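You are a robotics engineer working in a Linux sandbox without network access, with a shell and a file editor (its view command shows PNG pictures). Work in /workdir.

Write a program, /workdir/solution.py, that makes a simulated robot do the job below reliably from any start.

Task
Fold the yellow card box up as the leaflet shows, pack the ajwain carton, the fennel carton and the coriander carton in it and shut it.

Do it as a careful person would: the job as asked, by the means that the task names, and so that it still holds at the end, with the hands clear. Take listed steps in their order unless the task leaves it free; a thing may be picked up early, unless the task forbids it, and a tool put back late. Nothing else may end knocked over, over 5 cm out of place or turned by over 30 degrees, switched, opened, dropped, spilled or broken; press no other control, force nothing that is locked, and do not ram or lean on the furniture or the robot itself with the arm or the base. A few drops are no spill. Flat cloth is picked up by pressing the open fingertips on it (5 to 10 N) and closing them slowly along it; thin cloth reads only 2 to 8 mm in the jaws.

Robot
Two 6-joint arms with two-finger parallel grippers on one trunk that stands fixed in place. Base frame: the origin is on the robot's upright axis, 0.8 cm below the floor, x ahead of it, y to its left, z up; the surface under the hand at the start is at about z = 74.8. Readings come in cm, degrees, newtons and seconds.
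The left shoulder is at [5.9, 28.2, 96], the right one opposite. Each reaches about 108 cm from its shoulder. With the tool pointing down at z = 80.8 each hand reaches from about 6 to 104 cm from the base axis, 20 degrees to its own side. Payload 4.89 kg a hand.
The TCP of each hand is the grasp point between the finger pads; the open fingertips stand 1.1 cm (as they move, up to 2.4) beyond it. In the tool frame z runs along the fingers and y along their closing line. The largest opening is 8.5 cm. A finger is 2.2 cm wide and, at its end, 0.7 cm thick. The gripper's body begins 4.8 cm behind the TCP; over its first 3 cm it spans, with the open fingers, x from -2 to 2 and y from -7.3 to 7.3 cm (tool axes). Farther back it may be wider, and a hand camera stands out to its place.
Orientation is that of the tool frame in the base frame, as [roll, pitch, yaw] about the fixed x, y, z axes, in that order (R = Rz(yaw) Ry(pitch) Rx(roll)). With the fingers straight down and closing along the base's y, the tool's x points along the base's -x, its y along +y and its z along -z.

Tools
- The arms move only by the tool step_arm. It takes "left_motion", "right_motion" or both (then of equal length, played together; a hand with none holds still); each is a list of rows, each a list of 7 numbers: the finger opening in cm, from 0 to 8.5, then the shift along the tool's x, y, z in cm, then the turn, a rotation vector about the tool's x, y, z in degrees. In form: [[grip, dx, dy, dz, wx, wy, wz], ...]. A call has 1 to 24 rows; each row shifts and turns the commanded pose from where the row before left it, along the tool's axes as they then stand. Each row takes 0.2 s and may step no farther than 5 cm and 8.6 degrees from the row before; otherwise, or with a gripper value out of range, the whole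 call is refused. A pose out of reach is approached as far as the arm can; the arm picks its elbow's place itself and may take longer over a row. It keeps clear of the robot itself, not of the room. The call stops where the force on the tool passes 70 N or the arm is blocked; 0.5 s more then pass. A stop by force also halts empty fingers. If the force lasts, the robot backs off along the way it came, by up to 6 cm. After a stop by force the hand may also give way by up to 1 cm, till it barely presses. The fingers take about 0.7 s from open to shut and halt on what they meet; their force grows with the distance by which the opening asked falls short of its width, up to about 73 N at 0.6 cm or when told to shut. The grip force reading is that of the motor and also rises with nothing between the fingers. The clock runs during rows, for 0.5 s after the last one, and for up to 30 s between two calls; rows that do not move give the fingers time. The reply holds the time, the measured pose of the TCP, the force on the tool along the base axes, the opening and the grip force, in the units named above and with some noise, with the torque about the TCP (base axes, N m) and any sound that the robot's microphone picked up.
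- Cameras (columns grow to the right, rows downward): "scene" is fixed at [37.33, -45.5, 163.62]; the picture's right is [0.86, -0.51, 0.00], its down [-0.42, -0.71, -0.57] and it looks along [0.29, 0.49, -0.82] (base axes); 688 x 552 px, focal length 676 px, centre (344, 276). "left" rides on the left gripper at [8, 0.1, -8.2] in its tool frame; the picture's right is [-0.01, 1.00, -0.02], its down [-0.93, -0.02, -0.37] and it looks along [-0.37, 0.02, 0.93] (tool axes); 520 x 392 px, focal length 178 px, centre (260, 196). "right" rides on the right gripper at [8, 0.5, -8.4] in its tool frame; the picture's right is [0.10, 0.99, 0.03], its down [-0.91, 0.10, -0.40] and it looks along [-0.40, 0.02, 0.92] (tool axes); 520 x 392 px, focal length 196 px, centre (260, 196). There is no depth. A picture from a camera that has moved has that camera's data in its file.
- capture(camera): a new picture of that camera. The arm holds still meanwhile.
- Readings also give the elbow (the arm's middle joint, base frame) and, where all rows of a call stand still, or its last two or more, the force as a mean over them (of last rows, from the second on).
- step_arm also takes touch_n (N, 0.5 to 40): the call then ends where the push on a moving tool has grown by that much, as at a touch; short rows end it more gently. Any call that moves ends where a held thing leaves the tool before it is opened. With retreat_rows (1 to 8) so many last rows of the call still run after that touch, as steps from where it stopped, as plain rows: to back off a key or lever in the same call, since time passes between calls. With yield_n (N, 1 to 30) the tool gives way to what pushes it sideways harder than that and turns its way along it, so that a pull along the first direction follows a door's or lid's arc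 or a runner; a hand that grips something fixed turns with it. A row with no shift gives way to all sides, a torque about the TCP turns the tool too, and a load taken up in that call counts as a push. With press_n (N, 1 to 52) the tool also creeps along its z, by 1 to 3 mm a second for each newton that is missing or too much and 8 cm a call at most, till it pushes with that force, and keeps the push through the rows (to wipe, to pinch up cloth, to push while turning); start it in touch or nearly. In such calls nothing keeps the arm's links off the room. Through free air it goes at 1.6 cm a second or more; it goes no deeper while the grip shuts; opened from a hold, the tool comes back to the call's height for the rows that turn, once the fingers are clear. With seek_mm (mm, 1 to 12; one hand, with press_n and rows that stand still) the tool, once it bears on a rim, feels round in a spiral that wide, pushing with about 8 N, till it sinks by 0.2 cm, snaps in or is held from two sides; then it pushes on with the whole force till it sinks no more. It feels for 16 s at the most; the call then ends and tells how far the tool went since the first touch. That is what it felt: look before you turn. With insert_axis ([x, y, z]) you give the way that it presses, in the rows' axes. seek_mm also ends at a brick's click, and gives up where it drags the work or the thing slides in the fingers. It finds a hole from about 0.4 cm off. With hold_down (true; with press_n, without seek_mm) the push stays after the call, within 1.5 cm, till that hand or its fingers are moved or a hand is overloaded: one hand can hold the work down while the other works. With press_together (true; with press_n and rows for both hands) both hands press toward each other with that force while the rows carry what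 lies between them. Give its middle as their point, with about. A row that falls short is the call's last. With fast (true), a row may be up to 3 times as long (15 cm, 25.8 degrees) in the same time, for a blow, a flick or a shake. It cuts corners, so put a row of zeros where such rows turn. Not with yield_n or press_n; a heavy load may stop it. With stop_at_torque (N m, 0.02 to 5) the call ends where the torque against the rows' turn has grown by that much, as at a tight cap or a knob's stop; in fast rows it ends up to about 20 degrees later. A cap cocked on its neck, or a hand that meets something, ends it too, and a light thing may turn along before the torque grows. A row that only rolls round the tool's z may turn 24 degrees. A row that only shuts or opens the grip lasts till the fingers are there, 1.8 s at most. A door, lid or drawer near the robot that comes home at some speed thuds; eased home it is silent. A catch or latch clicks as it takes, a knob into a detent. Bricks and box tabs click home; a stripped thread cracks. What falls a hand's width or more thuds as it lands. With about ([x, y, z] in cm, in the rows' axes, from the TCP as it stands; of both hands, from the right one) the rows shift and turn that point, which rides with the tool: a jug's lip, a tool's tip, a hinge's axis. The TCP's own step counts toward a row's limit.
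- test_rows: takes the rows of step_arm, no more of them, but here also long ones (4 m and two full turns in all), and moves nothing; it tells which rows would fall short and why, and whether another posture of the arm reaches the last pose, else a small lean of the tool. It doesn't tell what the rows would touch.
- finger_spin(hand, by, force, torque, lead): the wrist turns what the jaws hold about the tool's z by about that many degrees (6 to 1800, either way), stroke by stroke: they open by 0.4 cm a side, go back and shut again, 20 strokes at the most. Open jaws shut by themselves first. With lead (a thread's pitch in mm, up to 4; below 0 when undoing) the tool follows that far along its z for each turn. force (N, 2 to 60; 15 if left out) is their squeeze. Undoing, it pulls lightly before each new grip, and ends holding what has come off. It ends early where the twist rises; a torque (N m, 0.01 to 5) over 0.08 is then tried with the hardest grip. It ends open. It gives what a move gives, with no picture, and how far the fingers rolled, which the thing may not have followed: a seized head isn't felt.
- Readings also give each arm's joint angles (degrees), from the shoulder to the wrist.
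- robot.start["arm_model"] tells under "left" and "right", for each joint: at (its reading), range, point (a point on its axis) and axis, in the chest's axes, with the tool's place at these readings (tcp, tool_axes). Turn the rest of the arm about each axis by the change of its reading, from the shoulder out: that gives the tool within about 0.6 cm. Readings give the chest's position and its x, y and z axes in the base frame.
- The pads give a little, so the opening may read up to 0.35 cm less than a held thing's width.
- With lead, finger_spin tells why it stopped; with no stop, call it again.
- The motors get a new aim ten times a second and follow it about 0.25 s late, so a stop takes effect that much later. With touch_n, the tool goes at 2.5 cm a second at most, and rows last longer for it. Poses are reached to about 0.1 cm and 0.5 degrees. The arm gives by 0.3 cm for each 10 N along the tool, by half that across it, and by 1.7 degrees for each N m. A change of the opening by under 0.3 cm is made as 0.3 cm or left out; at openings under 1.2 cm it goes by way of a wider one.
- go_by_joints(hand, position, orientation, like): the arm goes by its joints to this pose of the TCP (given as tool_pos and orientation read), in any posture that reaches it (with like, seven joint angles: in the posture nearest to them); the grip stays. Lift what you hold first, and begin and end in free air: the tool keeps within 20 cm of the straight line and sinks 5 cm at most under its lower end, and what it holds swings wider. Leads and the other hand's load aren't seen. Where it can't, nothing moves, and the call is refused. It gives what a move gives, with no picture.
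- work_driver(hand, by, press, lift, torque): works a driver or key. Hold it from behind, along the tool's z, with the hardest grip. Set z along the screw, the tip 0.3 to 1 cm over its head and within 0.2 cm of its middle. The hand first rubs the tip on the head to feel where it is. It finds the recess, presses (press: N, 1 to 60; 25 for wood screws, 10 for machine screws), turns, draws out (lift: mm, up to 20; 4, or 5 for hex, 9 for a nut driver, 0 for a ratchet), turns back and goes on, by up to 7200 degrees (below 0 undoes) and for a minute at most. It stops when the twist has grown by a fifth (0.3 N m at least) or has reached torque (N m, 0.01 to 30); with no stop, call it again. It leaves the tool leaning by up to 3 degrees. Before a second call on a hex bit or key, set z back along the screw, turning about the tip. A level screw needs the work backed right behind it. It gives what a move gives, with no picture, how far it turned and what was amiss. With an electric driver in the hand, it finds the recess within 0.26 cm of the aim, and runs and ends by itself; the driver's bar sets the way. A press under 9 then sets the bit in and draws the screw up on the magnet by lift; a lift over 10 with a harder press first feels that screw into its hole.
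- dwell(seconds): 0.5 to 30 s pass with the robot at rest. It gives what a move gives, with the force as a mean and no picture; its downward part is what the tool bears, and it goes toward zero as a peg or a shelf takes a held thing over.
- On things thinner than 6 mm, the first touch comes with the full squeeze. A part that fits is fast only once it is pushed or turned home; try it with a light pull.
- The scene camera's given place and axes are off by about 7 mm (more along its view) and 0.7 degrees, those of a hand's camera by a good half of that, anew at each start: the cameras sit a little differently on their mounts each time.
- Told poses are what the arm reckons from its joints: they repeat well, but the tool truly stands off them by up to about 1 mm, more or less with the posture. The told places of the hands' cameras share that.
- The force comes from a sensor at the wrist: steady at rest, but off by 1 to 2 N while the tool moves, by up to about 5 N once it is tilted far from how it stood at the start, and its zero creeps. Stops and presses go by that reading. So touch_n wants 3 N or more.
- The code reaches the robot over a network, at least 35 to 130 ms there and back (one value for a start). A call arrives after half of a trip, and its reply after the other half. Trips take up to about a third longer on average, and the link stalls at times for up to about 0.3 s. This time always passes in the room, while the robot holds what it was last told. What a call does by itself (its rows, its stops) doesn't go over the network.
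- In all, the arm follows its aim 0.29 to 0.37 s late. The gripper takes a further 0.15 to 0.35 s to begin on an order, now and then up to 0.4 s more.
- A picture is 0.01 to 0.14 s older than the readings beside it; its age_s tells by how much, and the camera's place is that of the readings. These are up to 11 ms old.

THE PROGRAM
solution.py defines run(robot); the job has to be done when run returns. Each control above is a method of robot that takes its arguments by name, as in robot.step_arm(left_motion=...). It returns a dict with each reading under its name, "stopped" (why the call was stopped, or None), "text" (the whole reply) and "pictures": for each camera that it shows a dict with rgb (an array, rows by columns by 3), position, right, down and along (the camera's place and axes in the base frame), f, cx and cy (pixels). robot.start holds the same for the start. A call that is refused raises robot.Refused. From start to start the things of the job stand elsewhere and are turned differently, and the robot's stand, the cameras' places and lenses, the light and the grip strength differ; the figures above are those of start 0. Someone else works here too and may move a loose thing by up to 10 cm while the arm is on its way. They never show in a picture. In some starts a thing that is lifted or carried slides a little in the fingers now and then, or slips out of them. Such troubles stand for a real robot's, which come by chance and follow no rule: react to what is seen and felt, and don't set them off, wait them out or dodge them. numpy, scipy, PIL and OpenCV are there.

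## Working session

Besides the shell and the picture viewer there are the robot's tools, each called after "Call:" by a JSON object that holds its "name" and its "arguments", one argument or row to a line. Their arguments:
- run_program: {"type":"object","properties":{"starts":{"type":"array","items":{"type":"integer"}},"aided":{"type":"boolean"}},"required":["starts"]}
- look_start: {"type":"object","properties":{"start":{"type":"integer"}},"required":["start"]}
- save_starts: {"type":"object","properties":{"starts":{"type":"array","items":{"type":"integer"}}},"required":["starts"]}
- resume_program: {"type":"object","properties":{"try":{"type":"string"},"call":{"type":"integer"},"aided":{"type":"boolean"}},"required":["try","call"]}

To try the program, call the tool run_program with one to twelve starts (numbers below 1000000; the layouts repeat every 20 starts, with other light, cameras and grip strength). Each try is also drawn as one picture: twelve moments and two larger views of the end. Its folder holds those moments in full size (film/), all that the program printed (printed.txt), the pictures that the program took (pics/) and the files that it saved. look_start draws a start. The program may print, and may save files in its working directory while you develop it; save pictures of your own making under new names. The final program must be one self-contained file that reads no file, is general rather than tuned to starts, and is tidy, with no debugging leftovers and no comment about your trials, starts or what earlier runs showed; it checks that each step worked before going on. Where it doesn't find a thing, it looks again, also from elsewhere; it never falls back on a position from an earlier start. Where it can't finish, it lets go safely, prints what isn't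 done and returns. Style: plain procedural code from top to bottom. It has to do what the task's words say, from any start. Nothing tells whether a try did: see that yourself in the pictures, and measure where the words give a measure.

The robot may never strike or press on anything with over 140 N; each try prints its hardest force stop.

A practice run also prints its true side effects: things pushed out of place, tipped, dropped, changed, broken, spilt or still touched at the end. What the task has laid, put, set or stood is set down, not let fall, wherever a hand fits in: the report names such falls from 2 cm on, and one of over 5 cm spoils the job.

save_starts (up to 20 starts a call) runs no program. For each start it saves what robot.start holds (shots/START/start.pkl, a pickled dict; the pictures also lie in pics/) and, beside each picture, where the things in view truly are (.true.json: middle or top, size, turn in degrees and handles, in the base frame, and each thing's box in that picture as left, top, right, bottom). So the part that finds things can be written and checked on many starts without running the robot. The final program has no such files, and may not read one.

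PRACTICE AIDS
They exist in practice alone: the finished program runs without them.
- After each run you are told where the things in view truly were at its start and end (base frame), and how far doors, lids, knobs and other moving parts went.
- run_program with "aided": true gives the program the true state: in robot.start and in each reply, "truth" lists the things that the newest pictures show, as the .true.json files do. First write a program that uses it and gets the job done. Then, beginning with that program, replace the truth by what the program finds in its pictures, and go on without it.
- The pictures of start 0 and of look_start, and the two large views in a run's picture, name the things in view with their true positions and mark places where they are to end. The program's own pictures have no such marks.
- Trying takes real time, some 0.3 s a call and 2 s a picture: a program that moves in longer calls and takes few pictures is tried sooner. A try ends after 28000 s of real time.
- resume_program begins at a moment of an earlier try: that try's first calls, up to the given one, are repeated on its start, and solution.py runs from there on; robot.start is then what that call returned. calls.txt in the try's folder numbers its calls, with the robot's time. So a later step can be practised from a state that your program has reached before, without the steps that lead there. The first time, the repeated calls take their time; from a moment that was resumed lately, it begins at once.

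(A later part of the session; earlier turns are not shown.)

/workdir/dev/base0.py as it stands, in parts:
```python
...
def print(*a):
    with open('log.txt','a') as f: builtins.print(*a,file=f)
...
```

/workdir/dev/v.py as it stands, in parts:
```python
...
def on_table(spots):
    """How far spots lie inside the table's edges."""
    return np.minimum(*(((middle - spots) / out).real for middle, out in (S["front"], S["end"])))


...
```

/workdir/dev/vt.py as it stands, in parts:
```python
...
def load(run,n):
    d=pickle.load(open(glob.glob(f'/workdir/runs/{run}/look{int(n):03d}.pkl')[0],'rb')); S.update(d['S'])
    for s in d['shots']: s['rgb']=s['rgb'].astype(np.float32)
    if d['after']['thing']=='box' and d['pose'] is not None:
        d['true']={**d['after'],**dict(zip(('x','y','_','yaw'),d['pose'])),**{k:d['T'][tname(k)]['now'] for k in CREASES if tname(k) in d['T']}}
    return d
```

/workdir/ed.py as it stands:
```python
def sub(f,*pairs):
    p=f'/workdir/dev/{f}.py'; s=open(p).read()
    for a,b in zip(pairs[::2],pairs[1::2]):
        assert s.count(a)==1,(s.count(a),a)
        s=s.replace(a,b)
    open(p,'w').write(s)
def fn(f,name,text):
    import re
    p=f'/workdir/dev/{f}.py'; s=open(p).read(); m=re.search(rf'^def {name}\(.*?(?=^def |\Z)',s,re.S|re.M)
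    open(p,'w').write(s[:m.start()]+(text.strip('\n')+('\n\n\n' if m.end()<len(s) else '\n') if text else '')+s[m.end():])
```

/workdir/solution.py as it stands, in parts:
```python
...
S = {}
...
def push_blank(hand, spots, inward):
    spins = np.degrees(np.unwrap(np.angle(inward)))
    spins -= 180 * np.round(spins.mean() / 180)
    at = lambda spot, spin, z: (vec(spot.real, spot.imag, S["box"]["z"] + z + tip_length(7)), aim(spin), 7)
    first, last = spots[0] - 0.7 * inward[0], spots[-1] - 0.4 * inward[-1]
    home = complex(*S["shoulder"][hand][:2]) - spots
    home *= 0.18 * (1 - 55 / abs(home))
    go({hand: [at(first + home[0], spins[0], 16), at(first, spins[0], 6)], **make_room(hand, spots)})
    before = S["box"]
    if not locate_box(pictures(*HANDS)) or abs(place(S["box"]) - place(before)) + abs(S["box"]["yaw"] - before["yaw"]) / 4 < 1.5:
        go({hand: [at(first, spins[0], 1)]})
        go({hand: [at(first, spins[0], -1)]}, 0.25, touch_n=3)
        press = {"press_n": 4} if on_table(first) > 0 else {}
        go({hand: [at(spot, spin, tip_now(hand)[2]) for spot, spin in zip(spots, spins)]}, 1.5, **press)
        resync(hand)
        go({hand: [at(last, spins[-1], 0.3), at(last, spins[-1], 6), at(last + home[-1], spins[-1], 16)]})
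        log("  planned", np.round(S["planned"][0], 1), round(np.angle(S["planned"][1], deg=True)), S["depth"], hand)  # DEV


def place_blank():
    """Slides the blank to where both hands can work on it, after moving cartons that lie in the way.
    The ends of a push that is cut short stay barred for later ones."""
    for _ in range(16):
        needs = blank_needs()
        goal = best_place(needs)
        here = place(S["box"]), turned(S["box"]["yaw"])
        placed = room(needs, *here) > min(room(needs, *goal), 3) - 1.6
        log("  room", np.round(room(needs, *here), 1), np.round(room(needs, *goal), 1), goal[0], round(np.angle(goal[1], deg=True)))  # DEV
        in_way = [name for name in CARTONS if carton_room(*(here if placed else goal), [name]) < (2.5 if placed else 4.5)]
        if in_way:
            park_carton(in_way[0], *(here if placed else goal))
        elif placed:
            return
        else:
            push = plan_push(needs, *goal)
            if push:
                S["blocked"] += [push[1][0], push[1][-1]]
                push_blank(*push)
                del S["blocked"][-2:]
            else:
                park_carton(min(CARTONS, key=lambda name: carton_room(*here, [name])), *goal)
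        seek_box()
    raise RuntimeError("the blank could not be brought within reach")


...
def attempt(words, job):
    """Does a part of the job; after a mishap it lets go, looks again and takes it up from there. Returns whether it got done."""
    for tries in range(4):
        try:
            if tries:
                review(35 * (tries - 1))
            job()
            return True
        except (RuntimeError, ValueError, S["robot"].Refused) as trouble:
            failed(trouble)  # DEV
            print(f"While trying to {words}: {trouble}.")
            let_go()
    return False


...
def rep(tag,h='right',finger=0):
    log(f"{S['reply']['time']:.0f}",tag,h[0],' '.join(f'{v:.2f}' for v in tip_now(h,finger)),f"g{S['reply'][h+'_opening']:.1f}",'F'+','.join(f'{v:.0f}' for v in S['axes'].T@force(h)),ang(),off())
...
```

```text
truly, parts that move: yellow card box left back ear turns from 90 (shut) to 0 (open) degrees: 0 at the start, -3.2 to 138.1 on the way, 89.4 at the end; yellow card box left lid wing turns from 90 (shut) to 0 (open) degrees: 0 at the start, -0.5 to 151.1 on the way, 88.2 at the end; yellow card box back wall turns from 90 (shut) to 0 (open) degrees: -0 at the start, -0.2 to 90.5 on the way, 87.3 at the end; yellow card box left side turns from 90 (shut) to 0 (open) degrees: 0 at the start, 0 to 136 on the way, 90 at the end; yellow card box lid turns from 90 (shut) to 0 (open) degrees: 0 at the start, -1.6 to 91.8 on the way, 91.8 at the end; yellow card box lid flap turns from 90 (shut) to 0 (open) degrees: 0 at the start, -41.2 to 109.9 on the way, 87.7 at the end; yellow card box right back ear turns from 90 (shut) to 0 (open) degrees: 0 at the start, -3.4 to 136.1 on the way, 89.5 at the end; yellow card box right lid wing turns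 from 90 (shut) to 0 (open) degrees: 0 at the start, -0.1 to 151.9 on the way, 88.8 at the end
The box is folded, packed and shut.

start 45: the program ran to its end; ended at 668 s after 376 calls; force stops 0; side effects: none; picture: runs/061_start45/film.png
truly, at the start (base frame, cm): yellow card box middle [65.2, 32.6, 73.3], turned -7.0 degrees; ajwain carton middle [54.1, 7.3, 74.2], turned -105.0 degrees; yellow card box inside top [65.2, 32.7, 73.4], turned -7.0 degrees; fennel carton middle [59.1, -6.4, 74.2], turned 87.0 degrees; coriander carton middle [87.5, -0.8, 74.2], turned -56.0 degrees; yellow card box back wall middle [66.6, 43.5, 73.3], turned to -0.0 degrees (shut 90.0, open 0.0); yellow card box left back ear middle [55.1, 45.0, 73.3], turned to 0.0 degrees (shut 90.0, open 0.0); yellow card box lid middle [67.9, 54.0, 73.3], turned to 0.0 degrees (shut 90.0, open 0.0); yellow card box left lid wing middle [57.5, 55.7, 73.3], turned to 0.0 degrees (shut 90.0, open 0.0); yellow card box left side middle [53.7, 34.0, 73.3], turned to 0.0 degrees (shut 90.0, open 0.0); yellow card box right back ear middle [78.0, 42.0, 73.3], turned to 0.0 degrees (shut 90.0, open 0.0); yellow card box right lid wing middle [78.4, 53.0, 73.3], turned to 0.0 degrees (shut 90.0, open 0.0); yellow card box right side middle [76.6, 31.1, 73.3], turned to 0.0 degrees (shut 90.0, open 0.0); yellow card box lid flap middle [69.2, 64.0, 73.3], turned to 0.0 degrees (shut 90.0, open 0.0); yellow card box front wall middle [63.7, 21.6, 73.3], turned to -0.0 degrees (shut 90.0, open 0.0); yellow card box left front ear middle [52.3, 22.9, 73.3], turned to -0.0 degrees (shut 90.0, open 0.0)
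truly, at the end (base frame, cm): yellow card box middle [62.8, 19.1, 73.3], turned 1.0 degrees; ajwain carton middle [67.7, 20.3, 74.5], turned -89.0 degrees; yellow card box inside top [62.8, 19.3, 73.4], turned 1.0 degrees; fennel carton middle [58.0, 20.1, 74.5], turned 91.0 degrees; coriander carton middle [62.7, 20.2, 74.5], turned -90.0 degrees; yellow card box lid flap middle [62.4, 46.4, 85.6], turned to 55.1 degrees (shut 90.0, open 0.0); yellow card box left lid wing middle [53.8, 38.3, 81.4], turned to 89.3 degrees (shut 90.0, open 0.0); yellow card box lid middle [62.5, 39.1, 79.7], turned to -0.8 degrees (shut 90.0, open 0.0); yellow card box right lid wing middle [71.2, 38.6, 81.4], turned to 89.5 degrees (shut 90.0, open 0.0); yellow card box left back ear middle [56.2, 27.7, 75.7], turned to 83.7 degrees (shut 90.0, open 0.0); yellow card box back wall middle [62.6, 29.9, 74.5], turned to 30.0 degrees (shut 90.0, open 0.0); yellow card box right back ear middle [69.1, 27.8, 75.7], turned to 84.4 degrees (shut 90.0, open 0.0); yellow card box left side middle [53.6, 19.0, 75.7], turned to 89.4 degrees (shut 90.0, open 0.0); yellow card box right side middle [71.9, 19.3, 75.7], turned to 89.8 degrees (shut 90.0, open 0.0); yellow card box wall top middle [62.9, 10.8, 78.1], turned to 85.3 degrees (shut 90.0, open 0.0); yellow card box inner wall middle [62.9, 11.2, 75.8], turned to 93.8 degrees (shut 90.0, open 0.0)
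truly, parts that move: yellow card box back wall turns from 90 (shut) to 0 (open) degrees: -0 at the start, -0.2 to 88.7 on the way, 30 at the end; yellow card box left back ear turns from 90 (shut) to 0 (open) degrees: 0 at the start, -3.2 to 138.6 on the way, 83.7 at the end; yellow card box lid turns from 90 (shut) to 0 (open) degrees: 0 at the start, -1.6 to 8.2 on the way, -0.8 at the end; yellow card box left lid wing turns from 90 (shut) to 0 (open) degrees: 0 at the start, -0.6 to 151.1 on the way, 89.3 at the end; yellow card box left side turns from 90 (shut) to 0 (open) degrees: 0 at the start, 0 to 136 on the way, 89.4 at the end; yellow card box right back ear turns from 90 (shut) to 0 (open) degrees: 0 at the start, -2.6 to 136.3 on the way, 84.4 at the end; yellow card box right lid wing turns from 90 (shut) to 0 (open) degrees: 0 at the start, -0.2 to 151.5 on the way, 89.5 at the end; yellow card box right side turns from 90 (shut) to 0 (open) degrees: 0 at the start, 0 to 135.7 on the way, 89.8 at the end
While trying to shut the lid: a hand would come too near the table.
While trying to shut the lid: a hand would come too near the table.
While trying to shut the lid: a hand would come too near the table.
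While trying to shut the lid: a hand would come too near the table.
Not done: shut the lid.

start 47: the program ran to its end; ended at 614 s after 331 calls; force stops 0; side effects: none; picture: runs/061_start47/film.png
truly, at the start (base frame, cm): yellow card box middle [68.3, 8.0, 74.8], turned -17.0 degrees; ajwain carton middle [50.0, -15.7, 75.7], turned -168.0 degrees; yellow card box inside top [68.4, 8.2, 74.9], turned -17.0 degrees; fennel carton middle [57.3, -42.6, 75.7], turned -62.0 degrees; coriander carton middle [64.8, -33.4, 75.7], turned -177.0 degrees; yellow card box left side middle [57.3, 11.4, 74.8], turned to 0.0 degrees (shut 90.0, open 0.0); yellow card box left front ear middle [54.0, 0.7, 74.8], turned to -0.0 degrees (shut 90.0, open 0.0); yellow card box left back ear middle [60.5, 22.0, 74.8], turned to 0.0 degrees (shut 90.0, open 0.0); yellow card box front wall middle [65.1, -2.6, 74.8], turned to -0.0 degrees (shut 90.0, open 0.0); yellow card box wall top middle [64.3, -5.2, 74.8], turned to -0.0 degrees (shut 90.0, open 0.0); yellow card box back wall middle [71.6, 18.6, 74.8], turned to -0.0 degrees (shut 90.0, open 0.0); yellow card box inner wall middle [63.5, -7.8, 74.8], turned to 0.0 degrees (shut 90.0, open 0.0); yellow card box left lid wing middle [64.7, 32.1, 74.8], turned to 0.0 degrees (shut 90.0, open 0.0); yellow card box right side middle [79.4, 4.6, 74.8], turned to 0.0 degrees (shut 90.0, open 0.0); yellow card box right front ear middle [76.1, -6.1, 74.8], turned to -0.0 degrees (shut 90.0, open 0.0); yellow card box lid middle [74.7, 28.7, 74.8], turned to 0.0 degrees (shut 90.0, open 0.0)
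truly, at the end (base frame, cm): yellow card box back wall middle [63.2, 20.4, 77.2], turned to 87.3 degrees (shut 90.0, open 0.0); yellow card box lid middle [63.0, 12.3, 79.7], turned to 91.8 degrees (shut 90.0, open 0.0); yellow card box left lid wing middle [54.3, 12.2, 77.8], turned to 88.0 degrees (shut 90.0, open 0.0); yellow card box left side middle [53.8, 11.8, 77.2], turned to 89.5 degrees (shut 90.0, open 0.0); yellow card box right side middle [72.2, 11.5, 77.2], turned to 89.1 degrees (shut 90.0, open 0.0); yellow card box wall top middle [62.9, 3.3, 79.6], turned to 88.0 degrees (shut 90.0, open 0.0); yellow card box lid flap middle [62.9, 4.1, 77.9], turned to 87.6 degrees (shut 90.0, open 0.0)
truly, parts that move: yellow card box left side turns from 90 (shut) to 0 (open) degrees: 0 at the start, 0 to 136.7 on the way, 89.5 at the end; yellow card box left front ear turns from 90 (shut) to 0 (open) degrees: -0 at the start, -4.6 to 137 on the way, 89.6 at the end; yellow card box left back ear turns from 90 (shut) to 0 (open) degrees: 0 at the start, -4.6 to 136.8 on the way, 89.4 at the end; yellow card box front wall turns from 90 (shut) to 0 (open) degrees: -0 at the start, -0 to 96 on the way, 89.4 at the end; yellow card box wall top turns from 90 (shut) to 0 (open) degrees: -0 at the start, -0 to 98.7 on the way, 88 at the end; yellow card box back wall turns from 90 (shut) to 0 (open) degrees: -0 at the start, -0.2 to 90.5 on the way, 87.3 at the end; yellow card box inner wall turns from 90 (shut) to 0 (open) degrees: 0 at the start, -1 to 105.2 on the way, 91.2 at the end; yellow card box left lid wing turns from 90 (shut) to 0 (open) degrees: 0 at the start, -0.6 to 150.6 on the way, 88 at the end
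The box is folded, packed and shut.

start 42: the program ran to its end; ended at 724 s after 371 calls; force stops 0; side effects: none; picture: runs/061_start42/film.png
truly, at the start (base frame, cm): yellow card box middle [67.1, 8.4, 74.1], turned 5.0 degrees; ajwain carton middle [85.9, -13.4, 75.1], turned -97.0 degrees; yellow card box inside top [67.0, 8.5, 74.3], turned 5.0 degrees; fennel carton middle [56.3, -16.0, 75.1], turned -95.0 degrees; coriander carton middle [71.3, -16.1, 75.1], turned -121.0 degrees; yellow card box left back ear middle [54.7, 18.5, 74.1], turned to 0.0 degrees (shut 90.0, open 0.0); yellow card box left side middle [55.5, 7.5, 74.1], turned to 0.0 degrees (shut 90.0, open 0.0); yellow card box back wall middle [66.2, 19.4, 74.1], turned to -0.0 degrees (shut 90.0, open 0.0); yellow card box left lid wing middle [54.8, 29.4, 74.1], turned to 0.0 degrees (shut 90.0, open 0.0); yellow card box lid middle [65.4, 29.9, 74.1], turned to 0.0 degrees (shut 90.0, open 0.0); yellow card box left front ear middle [56.4, -3.7, 74.1], turned to -0.0 degrees (shut 90.0, open 0.0); yellow card box front wall middle [67.9, -2.7, 74.1], turned to -0.0 degrees (shut 90.0, open 0.0); yellow card box right back ear middle [77.7, 20.3, 74.1], turned to 0.0 degrees (shut 90.0, open 0.0); yellow card box wall top middle [68.1, -5.4, 74.1], turned to -0.0 degrees (shut 90.0, open 0.0); yellow card box right side middle [78.6, 9.3, 74.1], turned to 0.0 degrees (shut 90.0, open 0.0); yellow card box lid flap middle [64.6, 40.0, 74.1], turned to 0.0 degrees (shut 90.0, open 0.0)
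truly, at the end (base frame, cm): yellow card box inside top [66.3, 9.8, 74.3], turned 5.0 degrees; yellow card box back wall middle [65.5, 18.3, 76.5], turned to 87.5 degrees (shut 90.0, open 0.0); yellow card box lid middle [66.3, 10.3, 78.6], turned to 94.8 degrees (shut 90.0, open 0.0); yellow card box left lid wing middle [57.6, 9.3, 76.7], turned to 87.9 degrees (shut 90.0, open 0.0); yellow card box left side middle [57.2, 8.8, 76.5], turned to 90.1 degrees (shut 90.0, open 0.0); yellow card box right side middle [75.5, 10.5, 76.5], turned to 89.9 degrees (shut 90.0, open 0.0)
truly, parts that move: yellow card box left back ear turns from 90 (shut) to 0 (open) degrees: 0 at the start, -2.4 to 137.5 on the way, 89.4 at the end; yellow card box left side turns from 90 (shut) to 0 (open) degrees: 0 at the start, 0 to 135.6 on the way, 90.1 at the end; yellow card box back wall turns from 90 (shut) to 0 (open) degrees: -0 at the start, -0.3 to 90.5 on the way, 87.5 at the end; yellow card box left lid wing turns from 90 (shut) to 0 (open) degrees: 0 at the start, -0.5 to 149.5 on the way, 87.9 at the end; yellow card box lid turns from 90 (shut) to 0 (open) degrees: 0 at the start, -1.4 to 94.8 on the way, 94.8 at the end; yellow card box left front ear turns from 90 (shut) to 0 (open) degrees: -0 at the start, -2.4 to 135 on the way, 89.6 at the end; yellow card box front wall turns from 90 (shut) to 0 (open) degrees: -0 at the start, -0 to 96 on the way, 89.4 at the end; yellow card box right back ear turns from 90 (shut) to 0 (open) degrees: 0 at the start, -1.9 to 136 on the way, 89.4 at the end
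The box is folded, packed and shut.

start 52: the program ran to its end; ended at 573 s after 296 calls; force stops 0; side effects: none; picture: runs/061_start52/film.png
truly, at the start (base frame, cm): yellow card box middle [68.6, 8.8, 74.0], turned -5.0 degrees; ajwain carton middle [50.8, -30.3, 74.9], turned -144.0 degrees; yellow card box inside top [68.6, 8.9, 74.2], turned -5.0 degrees; fennel carton middle [51.0, -12.5, 74.9], turned -44.0 degrees; coriander carton middle [61.8, -19.7, 74.9], turned -142.0 degrees; yellow card box back wall middle [69.6, 19.8, 74.0], turned to -0.0 degrees (shut 90.0, open 0.0); yellow card box lid middle [70.6, 30.3, 74.0], turned to 0.0 degrees (shut 90.0, open 0.0); yellow card box left back ear middle [58.1, 20.8, 74.0], turned to 0.0 degrees (shut 90.0, open 0.0); yellow card box left lid wing middle [60.2, 31.6, 74.0], turned to 0.0 degrees (shut 90.0, open 0.0); yellow card box right back ear middle [81.1, 18.6, 74.0], turned to 0.0 degrees (shut 90.0, open 0.0); yellow card box right lid wing middle [81.2, 29.6, 74.0], turned to 0.0 degrees (shut 90.0, open 0.0); yellow card box inner wall middle [67.0, -7.7, 74.0], turned to 0.0 degrees (shut 90.0, open 0.0); yellow card box lid flap middle [71.6, 40.3, 74.0], turned to 0.0 degrees (shut 90.0, open 0.0); yellow card box left side middle [57.1, 9.8, 74.0], turned to 0.0 degrees (shut 90.0, open 0.0); yellow card box wall top middle [67.3, -5.0, 74.0], turned to -0.0 degrees (shut 90.0, open 0.0); yellow card box right side middle [80.1, 7.7, 74.0], turned to 0.0 degrees (shut 90.0, open 0.0)
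truly, at the end (base frame, cm): yellow card box inside top [66.4, 10.6, 74.2], turned 4.0 degrees; yellow card box back wall middle [65.7, 19.1, 76.5], turned to 87.5 degrees (shut 90.0, open 0.0); yellow card box lid middle [66.3, 11.1, 78.5], turned to 94.8 degrees (shut 90.0, open 0.0); yellow card box left lid wing middle [57.6, 10.2, 76.6], turned to 88.6 degrees (shut 90.0, open 0.0); yellow card box left side middle [57.2, 9.7, 76.5], turned to 89.8 degrees (shut 90.0, open 0.0); yellow card box right side middle [75.4, 11.1, 76.5], turned to 91.1 degrees (shut 90.0, open 0.0)
truly, parts that move: yellow card box back wall turns from 90 (shut) to 0 (open) degrees: -0 at the start, -0.2 to 90.5 on the way, 87.5 at the end; yellow card box lid turns from 90 (shut) to 0 (open) degrees: 0 at the start, -1.3 to 94.8 on the way, 94.8 at the end; yellow card box left back ear turns from 90 (shut) to 0 (open) degrees: 0 at the start, -3.4 to 137.6 on the way, 89.4 at the end; yellow card box left lid wing turns from 90 (shut) to 0 (open) degrees: 0 at the start, -0.5 to 151.5 on the way, 88.6 at the end; yellow card box right back ear turns from 90 (shut) to 0 (open) degrees: 0 at the start, -1.5 to 136.4 on the way, 89.5 at the end; yellow card box right lid wing turns from 90 (shut) to 0 (open) degrees: 0 at the start, 0 to 152.3 on the way, 89.2 at the end; yellow card box inner wall turns from 90 (shut) to 0 (open) degrees: 0 at the start, -1 to 108.9 on the way, 90.5 at the end; yellow card box lid flap turns from 90 (shut) to 0 (open) degrees: 0 at the start, -34.6 to 108 on the way, 84.9 at the end
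The box is folded, packed and shut.

start 55: the program ran to its end; ended at 615 s after 319 calls; force stops 0; side effects: none; picture: runs/061_start55/film.png
truly, at the start (base frame, cm): yellow card box middle [68.0, 23.0, 74.9], turned 36.0 degrees; ajwain carton middle [88.5, -13.2, 75.8], turned -62.0 degrees; yellow card box inside top [67.9, 23.2, 75.0], turned 36.0 degrees; fennel carton middle [73.6, -10.8, 75.8], turned -6.0 degrees; coriander carton middle [75.3, -29.3, 75.8], turned 58.0 degrees; yellow card box left back ear middle [52.2, 25.2, 74.9], turned to 0.0 degrees (shut 90.0, open 0.0); yellow card box back wall middle [61.5, 32.0, 74.9], turned to -0.0 degrees (shut 90.0, open 0.0); yellow card box left lid wing middle [46.6, 34.6, 74.9], turned to 0.0 degrees (shut 90.0, open 0.0); yellow card box lid middle [55.3, 40.5, 74.9], turned to 0.0 degrees (shut 90.0, open 0.0); yellow card box left side middle [58.7, 16.2, 74.9], turned to 0.0 degrees (shut 90.0, open 0.0); yellow card box lid flap middle [49.4, 48.7, 74.9], turned to 0.0 degrees (shut 90.0, open 0.0); yellow card box right back ear middle [70.9, 38.7, 74.9], turned to 0.0 degrees (shut 90.0, open 0.0); yellow card box right lid wing middle [63.7, 47.0, 74.9], turned to 0.0 degrees (shut 90.0, open 0.0); yellow card box right side middle [77.4, 29.8, 74.9], turned to 0.0 degrees (shut 90.0, open 0.0); yellow card box left front ear middle [65.3, 7.2, 74.9], turned to -0.0 degrees (shut 90.0, open 0.0); yellow card box front wall middle [74.5, 14.1, 74.9], turned to -0.0 degrees (shut 90.0, open 0.0)
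truly, at the end (base frame, cm): yellow card box inside top [63.4, 16.5, 75.0], turned 6.0 degrees; yellow card box back wall middle [62.6, 25.0, 77.3], turned to 87.4 degrees (shut 90.0, open 0.0); yellow card box lid middle [63.4, 17.0, 79.5], turned to 94.1 degrees (shut 90.0, open 0.0); yellow card box left lid wing middle [54.7, 15.9, 77.6], turned to 88.0 degrees (shut 90.0, open 0.0); yellow card box left side middle [54.4, 15.4, 77.3], turned to 90.2 degrees (shut 90.0, open 0.0); yellow card box right side middle [72.5, 17.2, 77.3], turned to 91.1 degrees (shut 90.0, open 0.0); yellow card box wall top middle [64.3, 8.0, 79.7], turned to 88.7 degrees (shut 90.0, open 0.0); yellow card box inner wall middle [64.2, 8.4, 77.3], turned to 90.5 degrees (shut 90.0, open 0.0); yellow card box front wall middle [64.3, 7.6, 77.3], turned to 89.4 degrees (shut 90.0, open 0.0)
truly, parts that move: yellow card box left back ear turns from 90 (shut) to 0 (open) degrees: 0 at the start, -4.5 to 139.6 on the way, 89.6 at the end; yellow card box back wall turns from 90 (shut) to 0 (open) degrees: -0 at the start, -0.2 to 90.5 on the way, 87.4 at the end; yellow card box left lid wing turns from 90 (shut) to 0 (open) degrees: 0 at the start, -0.2 to 151.9 on the way, 88 at the end; yellow card box lid turns from 90 (shut) to 0 (open) degrees: 0 at the start, -1.9 to 94.1 on the way, 94.1 at the end; yellow card box left side turns from 90 (shut) to 0 (open) degrees: 0 at the start, 0 to 136.7 on the way, 90.2 at the end; yellow card box lid flap turns from 90 (shut) to 0 (open) degrees: 0 at the start, -38.3 to 109.6 on the way, 85.6 at the end; yellow card box right back ear turns from 90 (shut) to 0 (open) degrees: 0 at the start, -3.6 to 136.3 on the way, 89.5 at the end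; yellow card box right lid wing turns from 90 (shut) to 0 (open) degrees: 0 at the start, -0.3 to 151.1 on the way, 88.8 at the end
The box is folded, packed and shut.
```

```bash
cd /workdir; for s in 28 44 43 47 52; do sed -n '/ 80 l/,$p' runs/061_start$s/log.txt | cut -c1-170 | grep -v '^(\|^fw'; done; echo; sed -n '/== 6/,$p' runs/061_start45/log.txt | grep -v '^  grip' | cut -c1-190 | head -52; sed -n '/== 2/,$p' runs/061_start31/log.txt | grep -E 'planned|room|AGAIN|STOP|SHORT' | cut -c1-150 | head -40
```

```text
639 80 l -0.21 2.37 6.26 g7.2 F-1,9,3 f=108 | 0.0 -0.0 0.1
STOP stopped in row 2 (left hand): the held thing left the tool; the comman
643 90 l -0.13 2.39 5.18 g6.6 F-2,1,6 bw=89 l=89 f=91 | 0.1 -0.3 -0.2
  scan lid [88, 90]:152 [88, 90]:149
663 look49 box a0.88 at 59.0,21.8,7 err -0.1 0.0 0.0 0.0 bw88/87 l90/91 f87/88
== done t=662.7
681 80 l -0.14 2.75 6.08 g6.7 F-1,9,10 f=102 | 0.1 -0.0 0.1
684 90 l -0.16 2.35 4.78 g6.6 F-1,-0,3 bw=88 l=95 | 0.1 -0.4 0.4
  scan lid [89, 88]:128 [88, 90]:115
704 look53 box a0.77 at 61.7,20.8,6 err -0.0 0.0 0.0 0.1 bw90/88 l88/95 f87/85
== done t=704.5
744 80 l -0.11 2.67 6.22 g6.8 F-3,4,11 f=107 | 0.0 -0.1 -0.1
STOP stopped in row 2 (left hand): the held thing left the tool; the comman
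747 90 l -0.11 2.51 4.75 g6.6 F-1,0,2 bw=88 l=95 | 0.0 -0.2 -0.2
  scan lid [91, 87]:96 [88, 90]:80
768 look54 box a0.70 at 72.0,4.9,10 err 0.1 0.1 0.1 0.2 bw92/88 l86/95 f87/85
== done t=767.7
579 80 l -0.07 2.73 6.06 g6.8 F-1,6,8 f=99 | 0.1 -0.0 -0.7
STOP stopped in row 3 (left hand): the held thing left the tool; the comman
583 90 l 0.01 2.70 5.10 g6.5 F2,0,2 l=92 f=88 | 0.2 -0.1 -0.7
  scan lid [89, 89]:123 [90, 88]:135
604 look41 box a0.87 at 63.0,11.7,-1 err -0.1 0.1 0.0 -0.2 bw90/87 l88/92 f87/88
== done t=603.5
540 80 l -0.01 2.80 6.02 g6.6 F-2,3,8 f=97 | 0.0 -0.0 0.1
543 90 l -0.01 2.67 4.75 g6.6 F-0,-0,4 bw=88 l=95 | 0.0 -0.0 0.1
  scan lid [87, 90]:99 [88, 89]:106
563 look37 box a0.71 at 66.3,10.4,5 err -0.1 -0.0 -0.0 0.2 bw87/88 l90/95 f87/85
== done t=563.1

== 6 fold the back wall t=343.6
347 look29 box a0.78 at 65.5,18.6,-1 err -0.0 0.1 0.1 -0.2
  tray room -1.3 3.0 (63+19j) 2
352 wall r -0.00 -8.33 1.85 g1.0 F1,0,-0  | 0.0 0.0 0.1
357 look30 box a0.82 at 63.0,19.0,2 err -0.0 0.0 -0.1 -0.1
362 pitched r 0.01 -9.04 1.96 g1.0 F0,1,-2  | 0.1 -0.5 -0.2 TILT22
365 lid l 0.05 24.69 13.30 g0.3 F-3,-2,-3 l=2 | 0.1 -0.5 -0.2 TILT22
371 swept r 0.05 5.98 7.30 g8.5 F1,1,-0 fbe=121 nbe=121 | 0.1 -0.7 0.1 TILT21
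378 62 l 0.03 17.66 16.49 g0.3 F-5,6,6 bw=57 l=7 fbe=124 nbe=124 | 0.1 0.1 -0.2
384 hold r -0.03 0.01 0.70 g3.0 F-2,-2,13 l=3 fbe=86 nbe=85 | 0.1 0.0 -0.2
392 91 l -0.01 8.32 18.74 g0.3 F-4,2,7 bw=87 l=6 fbe=89 | 0.1 0.0 -0.2
  scan back wall [38]:107 [38]:92
399 look31 box a0.77 at 63.0,19.3,2 err -0.1 0.1 0.1 -0.0 bw38/38 l-1/6 fbe85/86 nbe86/85
== 7 fold the wings and the flap t=399.1
407 gripped l -11.87 22.77 10.65 g0.3 F-4,-1,-3 bw=36 fbe=86 | 0.1 -0.1 0.0
419 twisted l -5.75 21.92 11.83 g0.3 F-3,0,0 f=-32 nW=151 | 0.1 -0.1 -0.0
  scan near wing [90]:115 [88]:84
430 look32 box a0.80 at 63.1,19.2,1 err -0.0 0.1 0.1 -0.1 f-15/-16 nW89/151
436 gripped l 11.91 23.44 9.28 g0.3 F-1,-2,-2 bw=32 | 0.0 -0.1 0.1
449 twisted l 5.92 22.66 10.52 g0.3 F-2,2,0 l=0 fW=151 | 0.0 -0.1 -0.2
  scan far wing [90]:103 [90]:109
454 look33 box a0.77 at 63.1,19.2,1 err -0.0 0.0 0.1 -0.3 f-17/-18 fW90/151
462 gripped l -0.08 28.31 10.56 g0.3 F-1,-1,-4 f=-16 | 0.0 -0.0 0.2
STOP stopped in row 2 (right hand): the held thing left the tool; the comma
471 twisted l -0.10 25.72 11.29 g0.3 F3,1,4 bw=29 f=108 fW=90 nW=89 | -0.3 -0.3 -0.1
  scan flap [53]:98 [56]:119
478 look34 box a0.67 at 62.7,19.3,1 err -0.1 0.2 0.1 -0.1 f53/55
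== 8 pack the cartons t=478.0
484 look35 ajwain a0.89 at 62.0,-23.1,-174 w4.31 err -0.0 0.1 -0 w4.2 tilt0
  near ajwain 0.91
  raised -1 15 [np.float64(2.5)]
  carried 0.0
514 look36 ajwain a0.91 at 66.1,20.3,-89 w4.28 err 0.0 0.1 1 w4.2 tilt0
518 look37 box a0.73 at 62.8,19.2,1 err 0.0 0.1 0.1 0.0
523 look38 fennel a0.85 at 75.1,-25.2,-174 w4.23 err 0.0 0.0 0 w4.2 tilt0
  near fennel 0.87
  raised 2 21 [np.float64(2.5)]
  carried 0.9
557 look39 fennel a0.90 at 59.4,20.2,-89 w4.17 err 0.0 0.1 -0 w4.2 tilt0
562 look40 box a0.71 at 62.8,19.2,1 err 0.0 0.1 0.1 -0.0
565 wing l -8.72 20.45 9.07 g0.3 F0,-0,0 f=55 | -0.0 -0.0 0.1
574 look41 coriander a0.89 at 87.5,-0.8,-56 w4.26 err 0.0 -0.0 0 w4.2 tilt0
  near coriander 0.85
  raised -6 17 [np.float64(2.6)]
  carried 1.0
598 look42 coriander a0.72 at 62.6,20.2,-89 w4.35 err -0.1 0.0 1 w4.2 tilt0
602 look43 box a0.74 at 62.8,19.2,1 err 0.0 0.1 0.1 -0.2
== 9 shut the lid t=602.0
606 look44 box a0.70 at 62.8,19.2,1 err 0.0 0.1 0.1 -0.2
AGAIN RuntimeError('a hand would come too near the table') ['shut_lid:1422', 'swing_lid:1380', 'go:155', 'move:119']
606 end l -0.10 21.85 22.62 g8.5 F-1,1,-0  | -0.0 -0.1 0.2
606 end r -0.05 -10.01 15.05 g8.5 F1,0,-0  | -0.0 -0.1 0.2
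  room -79.3 3.0 (60.5+13j) -12
  planned (42.4+7.2j) -131 6 left
  room -59.0 3.0 (55+4j) -12
  planned (38.4+3.3j) -126 4 left
  room -54.2 3.0 (54.5+0j) -12
  planned (42.1+12.7j) -49 4 right
  room -20.4 3.0 (56+11j) -12
  planned (45+16.3j) -49 4 right
  room -20.4 3.0 (56+11j) -12
  planned (45+16.3j) -49 4 right
  room -20.4 3.0 (56+11j) -12
  planned (45+16.3j) -49 4 right
  room -20.4 3.0 (56+11j) -12
  planned (45+16.3j) -49 4 right
  room -20.4 3.0 (56+11j) -12
  planned (45+16.3j) -49 4 right
  room -20.4 3.0 (56+11j) -12
  planned (45+16.3j) -49 4 right
  room -20.4 3.0 (56+11j) -12
  planned (45+16.3j) -49 4 right
  room -20.5 3.0 (56+11j) -12
  planned (45+16.3j) -49 4 right
  room -20.4 3.0 (56+11j) -12
  planned (45+16.3j) -49 4 right
  room -20.4 3.0 (56+11j) -12
  planned (45+16.3j) -49 4 right
  room -20.4 3.0 (56+11j) -12
  planned (45+16.3j) -49 4 right
  room -20.4 3.0 (56+11j) -12
  planned (45+16.3j) -49 4 right
  room -20.4 3.0 (56+11j) -12
  planned (45+16.3j) -49 4 right
AGAIN RuntimeError('the blank could not be brought within reach') ['lay_out:955', 'place_blank:879']
  room -20.4 3.0 (56+11j) -12
  planned (45+16.3j) -49 4 right
  room -20.4 3.0 (56+11j) -12
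  planned (45+16.3j) -49 4 right
  room -20.4 3.0 (56+11j) -12
  planned (45+16.3j) -49 4 right
  room -20.4 3.0 (56+11j) -12
```

```bash
cd /workdir; sed -n '/== 2/,$p' runs/061_start31/log.txt | head -20 | cut -c1-150; ./lk 61 31:11 31:12; grep -n "def survey_table" -A48 dev/v.py
```

```text
== 2 bring the blank within reach t=19.6
  room -79.3 3.0 (60.5+13j) -12
24 look6 box a0.93 at 60.5,13.0,-177 err 0.0 -0.0 0.0 -0.0
  planned (42.4+7.2j) -131 6 left
40 look7 box a0.89 at 42.4,6.6,-136 err -0.0 0.0 0.0 -0.2
  room -59.0 3.0 (55+4j) -12
44 look8 box a0.90 at 42.4,6.6,-136 err -0.0 0.0 0.0 -0.2
  planned (38.4+3.3j) -126 4 left
55 look9 box a0.88 at 38.6,3.2,-126 err 0.0 0.1 0.0 0.0
  room -54.2 3.0 (54.5+0j) -12
60 look10 box a0.69 at 38.7,3.2,-127 err 0.1 0.1 0.0 -0.3
  planned (42.1+12.7j) -49 4 right
80 look11 box a0.90 at 37.9,14.5,-59 err 0.0 0.0 0.0 0.0
  room -20.4 3.0 (56+11j) -12
86 look12 box a0.92 at 37.8,14.5,-59 err -0.1 0.1 0.0 -0.1
  planned (45+16.3j) -49 4 right
98 look13 box a0.94 at 37.9,14.4,-59 err -0.0 0.0 0.0 0.0
  room -20.4 3.0 (56+11j) -12
104 look14 box a0.92 at 37.8,14.5,-59 err -0.1 0.1 0.0 -0.1
  planned (45+16.3j) -49 4 right
262:def survey_table(shots):
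263-    """Finds the table's front edge, its right end and the foot of the leaflet."""
264-    centre, turn = place(S["box"]), turned(S["box"]["yaw"])
265-    covered = beside_blank((GRID @ (1, 1j) - centre) / turn) < 1
266-    plans = []
267-    for shot in shots:
268-        red, blue = shot["rgb"][..., 0], shot["rgb"][..., 2]
269-        plans.append(np.where(covered, np.nan, plan_view(shot, (red - blue) / (red + blue + 60), S["box"]["z"])))
270-    S["front"] = find_border(plans, 60 + 5j, np.arange(155, 206), np.arange(-10, 36, CELL), 81)
271-    heading = np.angle(-S["front"][1], deg=True)
272-    S["leaflet"] = find_border(plans, centre + 7j * turn, heading + np.arange(-20, 21), np.arange(8, 55, CELL), 43)
273-    S["end"] = find_border(plans, 70, heading + np.arange(-92, -87), np.arange(15, 72, CELL), 51)
274-
275-
276-def beside_blank(spots):
277-    """How far spots of the box frame lie outside the flat blank."""
278-    return np.minimum(np.maximum(abs(spots.real) - 13.95, abs(spots.imag - 7.4) - 21.7),
279-                      np.maximum(abs(spots.real) - 8.85, abs(spots.imag - 7.3) - 26.4))
280-
281-
282-def on_table(spots):
283-    """How far spots lie inside the table's edges."""
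284-    return np.minimum(*(((middle - spots) / out).real for middle, out in (S["front"], S["end"])))
285-
286-
287-def leaflet_gap(spots, height=0.0):
288-    """How far points lie from the leaflet, which leans back from its foot."""
289-    behind = (spots - S["leaflet"][0]) / S["leaflet"][1]
290-    return np.maximum(height * cosd(54) - behind.real * sind(54), np.maximum(abs(behind.imag) - 21.5, height - 27))
291-
292-
293-def evidence(shots, state):
294-    """The edge points that the pictures bear out, less a share of those that they should."""
295-    found = [find_edges(shot, state, 3) for shot in shots]
296-    return sum((trust * np.exp(-(off / 2) ** 2) - 0.3).sum() for *_, trust, off, _ in found)
297-
298-
299-def best_fit(shots, guesses, spreads):
300-    return max((fit(shots, guess, spreads, (16, 10, 6, 3, 2)) for guess in guesses), key=lambda state: evidence(shots, state))
301-
302-
303-def nudged(state, shift, turn=0):
304-    return {**state, "x": state["x"] + shift.real, "y": state["y"] + shift.imag, "yaw": state["yaw"] + turn}
305-
306-
307-def pictures(*hands):
308-    wait(0.5)
309-    return [view(hand, grab(hand)) for hand in hands]  # DEV
310-    return [view(hand, S["robot"].capture(camera=hand)["pictures"][hand]) for hand in hands]
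```

View /workdir/v/a.png

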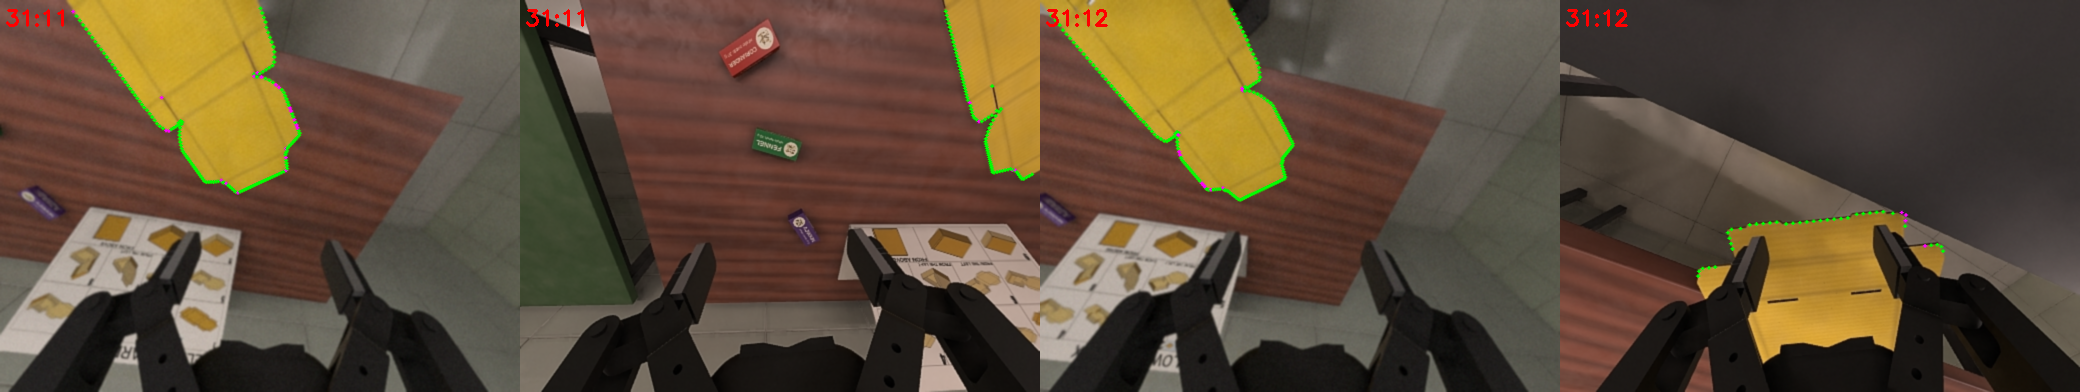

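```bash
cd /workdir; awk '$2>78 && $2<100' runs/061_start31/calls.txt | tr '\n' ';'; cat > /tmp/e.py <<'E'
exec(open('/workdir/ed.py').read())
sub('p','''        press = {"press_n": 4} if on_table(first) > 0 else {}
''','''        press = {"press_n": 4} if on_table(first) > 0 else {}
        rep(f"down {on_table(first):.1f}", hand)  # DEV
''','''1.5, **press)
''','''1.5, **press)
        rep("pushed", hand)  # DEV
''')
import pickle
d=pickle.load(open('runs/061_start31/look011.pkl','rb')); S=d['S']; S['box']=d['after']
print(S['box'],S['origin'],S['front'],S['end'])
pickle.dump((2,S),open('runs/061_start31/state2.pkl','wb'))
E
python3 /tmp/e.py; ./mk 2 061_start31 2; sed -i 's/for _ in range(16):/for _ in range(2):/; s/for tries in range(4):/for tries in range(1):/' solution.py; sed -n '/^def locate_box/,$p' dev/v.py
```

```text
49 78.9 s step_arm;50 80.0 s dwell;51 80.1 s capture;52 80.2 s capture;53 85.0 s step_arm;54 86.2 s dwell;55 86.2 s capture;56 86.4 s capture;57 87.6 s step_arm;58 90.0 s step_arm;59 92.6 s step_arm;60 94.5 s step_arm;61 97.3 s step_arm;62 98.4 s dwell;63 98.5 s capture;64 98.6 s capture;{'thing': 'box', 'x': np.float64(37.88256749655138), 'y': np.float64(14.450021841842009), 'z': np.float64(74.8148168696776), 'yaw': np.float64(-58.86431295994714), 'front wall': 0.0, 'wall top': 0.0, 'inner wall': 0.0, 'back wall': 0.0, 'lid': 0.0, 'flap': 0.0, 'far side': 0.0, 'far front ear': 0.0, 'far back ear': 0.0, 'far wing': 0.0, 'near side': 0.0, 'near front ear': 0.0, 'near back ear': 0.0, 'near wing': 0.0} [38.66274801  3.22727083 74.81481687] (np.complex128(38.414833958115+13.082735115309323j), np.complex128(-0.9902680687415704+0.13917310096006533j)) (np.complex128(59.25155850203274-62.1085421287988j), np.complex128(-0.13917310096006535-0.9902680687415704j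))
['12 19.6 s dwell']
def locate_box(shots, loose={}):
    """Brings the box's place, and the values named as loose, up to date; returns whether the pictures show it."""
    spreads = {"x": 2, "y": 2, "yaw": 6, **loose}
    before = S["box"]  # DEV
    box = fit(shots, S["box"], spreads, (10, 6, 3, 2))
    if agreement(shots, box) < 0.45:
        shifts = [0j, *(5 * turned(np.arange(0, 360, 60))), *(9 * turned(np.arange(15, 360, 30)))]
        nearby = [nudged(S["box"], shift, turn) for shift in shifts for turn in (-18, 0, 18)]
        box = best_fit(shots, [box] + search(shots, S["box"]) + nearby * int(S["box"]["near side"] > 10), spreads)
    note(shots, before, box, loose)  # DEV
    if agreement(shots, box) < 0.3:
        return False
    set_box(box)
    return True


def locate_carton(shots, name):
    """Brings a carton's place and size up to date; returns whether the pictures show it."""
    carton = search(shots, dict(thing=name, z=S["box"]["z"], length=9.6, width=4.0, height=2.2), 1)[0]
    carton["z"] += CARD * (abs(place(carton) - place(S["box"])) < 9)
    guesses = [nudged(carton, along * turned(carton["yaw"])) for along in (-1.6, 0, 1.6)]
    spreads = dict(x=1, y=1, yaw=8, length=0.6, width=0.3, height=0.1)
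    carton = best_fit(shots, guesses, spreads)
    if agreement(shots, carton) < 0.6:
        carton = best_fit(shots, [carton] + [{**guess, "width": 2.2, "height": 4.0} for guess in guesses], spreads)
    note(shots, guesses[1], carton, {})  # DEV
    if agreement(shots, carton) < 0.5:
        return False
    S["cartons"][name] = carton
    return True
```

Call:
{"name": "resume_program", "arguments": {
  "try": "061_start31",
  "call": 50,
  "aided": true
}}

```text
start 31: the program ran to its end; ended at 119 s after 29 calls; force stops 0; side effects: none; picture: runs/062_start31/film.png
truly, at the start (base frame, cm): yellow card box middle [60.5, 13.1, 74.9], turned -177.0 degrees; ajwain carton middle [77.3, -26.3, 76.0], turned 26.0 degrees; yellow card box inside top [60.5, 12.9, 75.1], turned -177.0 degrees; fennel carton middle [56.8, -31.1, 76.0], turned -112.0 degrees; coriander carton middle [41.3, -34.1, 76.0], turned -66.0 degrees; yellow card box front wall middle [59.8, 24.1, 74.9], turned to -0.0 degrees (shut 90.0, open 0.0); yellow card box wall top middle [59.7, 26.8, 74.9], turned to -0.0 degrees (shut 90.0, open 0.0); yellow card box inner wall middle [59.5, 29.5, 74.9], turned to 0.0 degrees (shut 90.0, open 0.0); yellow card box right front ear middle [48.3, 23.6, 74.9], turned to -0.0 degrees (shut 90.0, open 0.0); yellow card box right side middle [48.9, 12.4, 74.9], turned to 0.0 degrees (shut 90.0, open 0.0); yellow card box left front ear middle [71.3, 25.0, 74.9], turned to -0.0 degrees (shut 90.0, open 0.0); yellow card box left side middle [72.0, 13.8, 74.9], turned to 0.0 degrees (shut 90.0, open 0.0); yellow card box back wall middle [61.2, 2.0, 74.9], turned to -0.0 degrees (shut 90.0, open 0.0); yellow card box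 right back ear middle [49.6, 1.4, 74.9], turned to 0.0 degrees (shut 90.0, open 0.0); yellow card box left back ear middle [72.7, 2.8, 74.9], turned to 0.0 degrees (shut 90.0, open 0.0); yellow card box lid flap middle [62.4, -18.6, 74.9], turned to 0.0 degrees (shut 90.0, open 0.0)
truly, at the end (base frame, cm): yellow card box middle [37.9, 14.4, 74.9], turned -59.0 degrees; ajwain carton middle [77.3, -26.3, 76.0], turned 26.0 degrees; yellow card box inside top [38.0, 14.5, 75.1], turned -59.0 degrees; fennel carton middle [56.8, -31.1, 76.0], turned -112.0 degrees; coriander carton middle [41.3, -34.1, 76.0], turned -66.0 degrees; yellow card box left lid wing middle [51.2, 34.8, 74.9], turned to 0.0 degrees (shut 90.0, open 0.0); yellow card box lid flap middle [65.0, 30.9, 74.9], turned to 0.0 degrees (shut 90.0, open 0.0); yellow card box lid middle [56.4, 25.6, 74.9], turned to 0.0 degrees (shut 90.0, open 0.0); yellow card box left back ear middle [41.3, 30.0, 74.9], turned to 0.0 degrees (shut 90.0, open 0.0); yellow card box back wall middle [47.3, 20.2, 74.9], turned to -0.0 degrees (shut 90.0, open 0.0); yellow card box right lid wing middle [62.1, 16.8, 74.9], turned to -0.0 degrees (shut 90.0, open 0.0); yellow card box right back ear middle [53.3, 10.3, 74.9], turned to 0.0 degrees (shut 90.0, open 0.0); yellow card box left side middle [31.9, 24.3, 74.9], turned to -0.0 degrees (shut 90.0, open 0.0)
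truly, parts that move: yellow card box front wall turns from 90 (shut) to 0 (open) degrees: -0 at the start, -0 to -0 on the way, -0 at the end; yellow card box wall top turns from 90 (shut) to 0 (open) degrees: -0 at the start, -0 to -0 on the way, 0 at the end; yellow card box inner wall turns from 90 (shut) to 0 (open) degrees: 0 at the start, 0 to 0 on the way, -0 at the end; yellow card box right front ear turns from 90 (shut) to 0 (open) degrees: -0 at the start, -0 to -0 on the way, 0 at the end; yellow card box right side turns from 90 (shut) to 0 (open) degrees: 0 at the start, 0 to 0 on the way, 0 at the end; yellow card box left front ear turns from 90 (shut) to 0 (open) degrees: -0 at the start, -0 to -0 on the way, 0 at the end; yellow card box left side turns from 90 (shut) to 0 (open) degrees: 0 at the start, 0 to 0 on the way, -0 at the end; yellow card box back wall turns from 90 (shut) to 0 (open) degrees: -0 at the start, -0 to -0 on the way, -0 at the end
While trying to bring the blank within reach: the blank could not be brought within reach.
Not done: bring the blank within reach, fold the sides, fold the ears, fold the front wall, fold the back wall, fold the wings and the flap, pack the cartons, shut the lid.
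```

```bash
cd /workdir; ./lg | head -20 | cut -c1-170
```

```text
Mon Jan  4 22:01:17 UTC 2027
/workdir/runs/062_start31
== 2 bring the blank within reach t=80.0
  room -24.3 2.0 (57.5+29j) -14
85 look1 box a0.90 at 37.8,14.5,-59 err -0.1 0.1 0.0 -0.1
89 down -16.9 r 0.25 -20.79 0.82 g7.0 F1,-0,0  | 0.1 0.0 0.1
92 pushed r 5.88 -12.74 2.63 g7.0 F0,-1,0  | 0.1 0.0 0.1
  planned (45+16.3j) -49 4 right
98 look2 box a0.93 at 37.9,14.4,-59 err -0.0 0.0 0.0 0.0
  room -20.4 3.0 (56+11j) -12
103 look3 box a0.95 at 37.8,14.5,-59 err -0.1 0.1 0.0 -0.1
107 down -16.9 r 0.11 -20.81 0.81 g7.0 F1,0,1  | 0.1 0.0 0.1
110 pushed r 5.77 -12.74 2.55 g7.0 F1,-1,0  | 0.1 0.0 0.1
  planned (45+16.3j) -49 4 right
116 look4 box a0.88 at 37.9,14.4,-59 err -0.0 -0.0 0.0 0.0
AGAIN RuntimeError('the blank could not be brought within reach') ['lay_out:957', 'place_blank:881']
116 end l -4.68 26.34 30.91 g8.5 F0,-1,-0  | -0.0 0.0 -0.0
116 end r 50.14 -6.87 30.91 g8.5 F1,-0,-0  | -0.0 0.0 -0.0
FAIL
```

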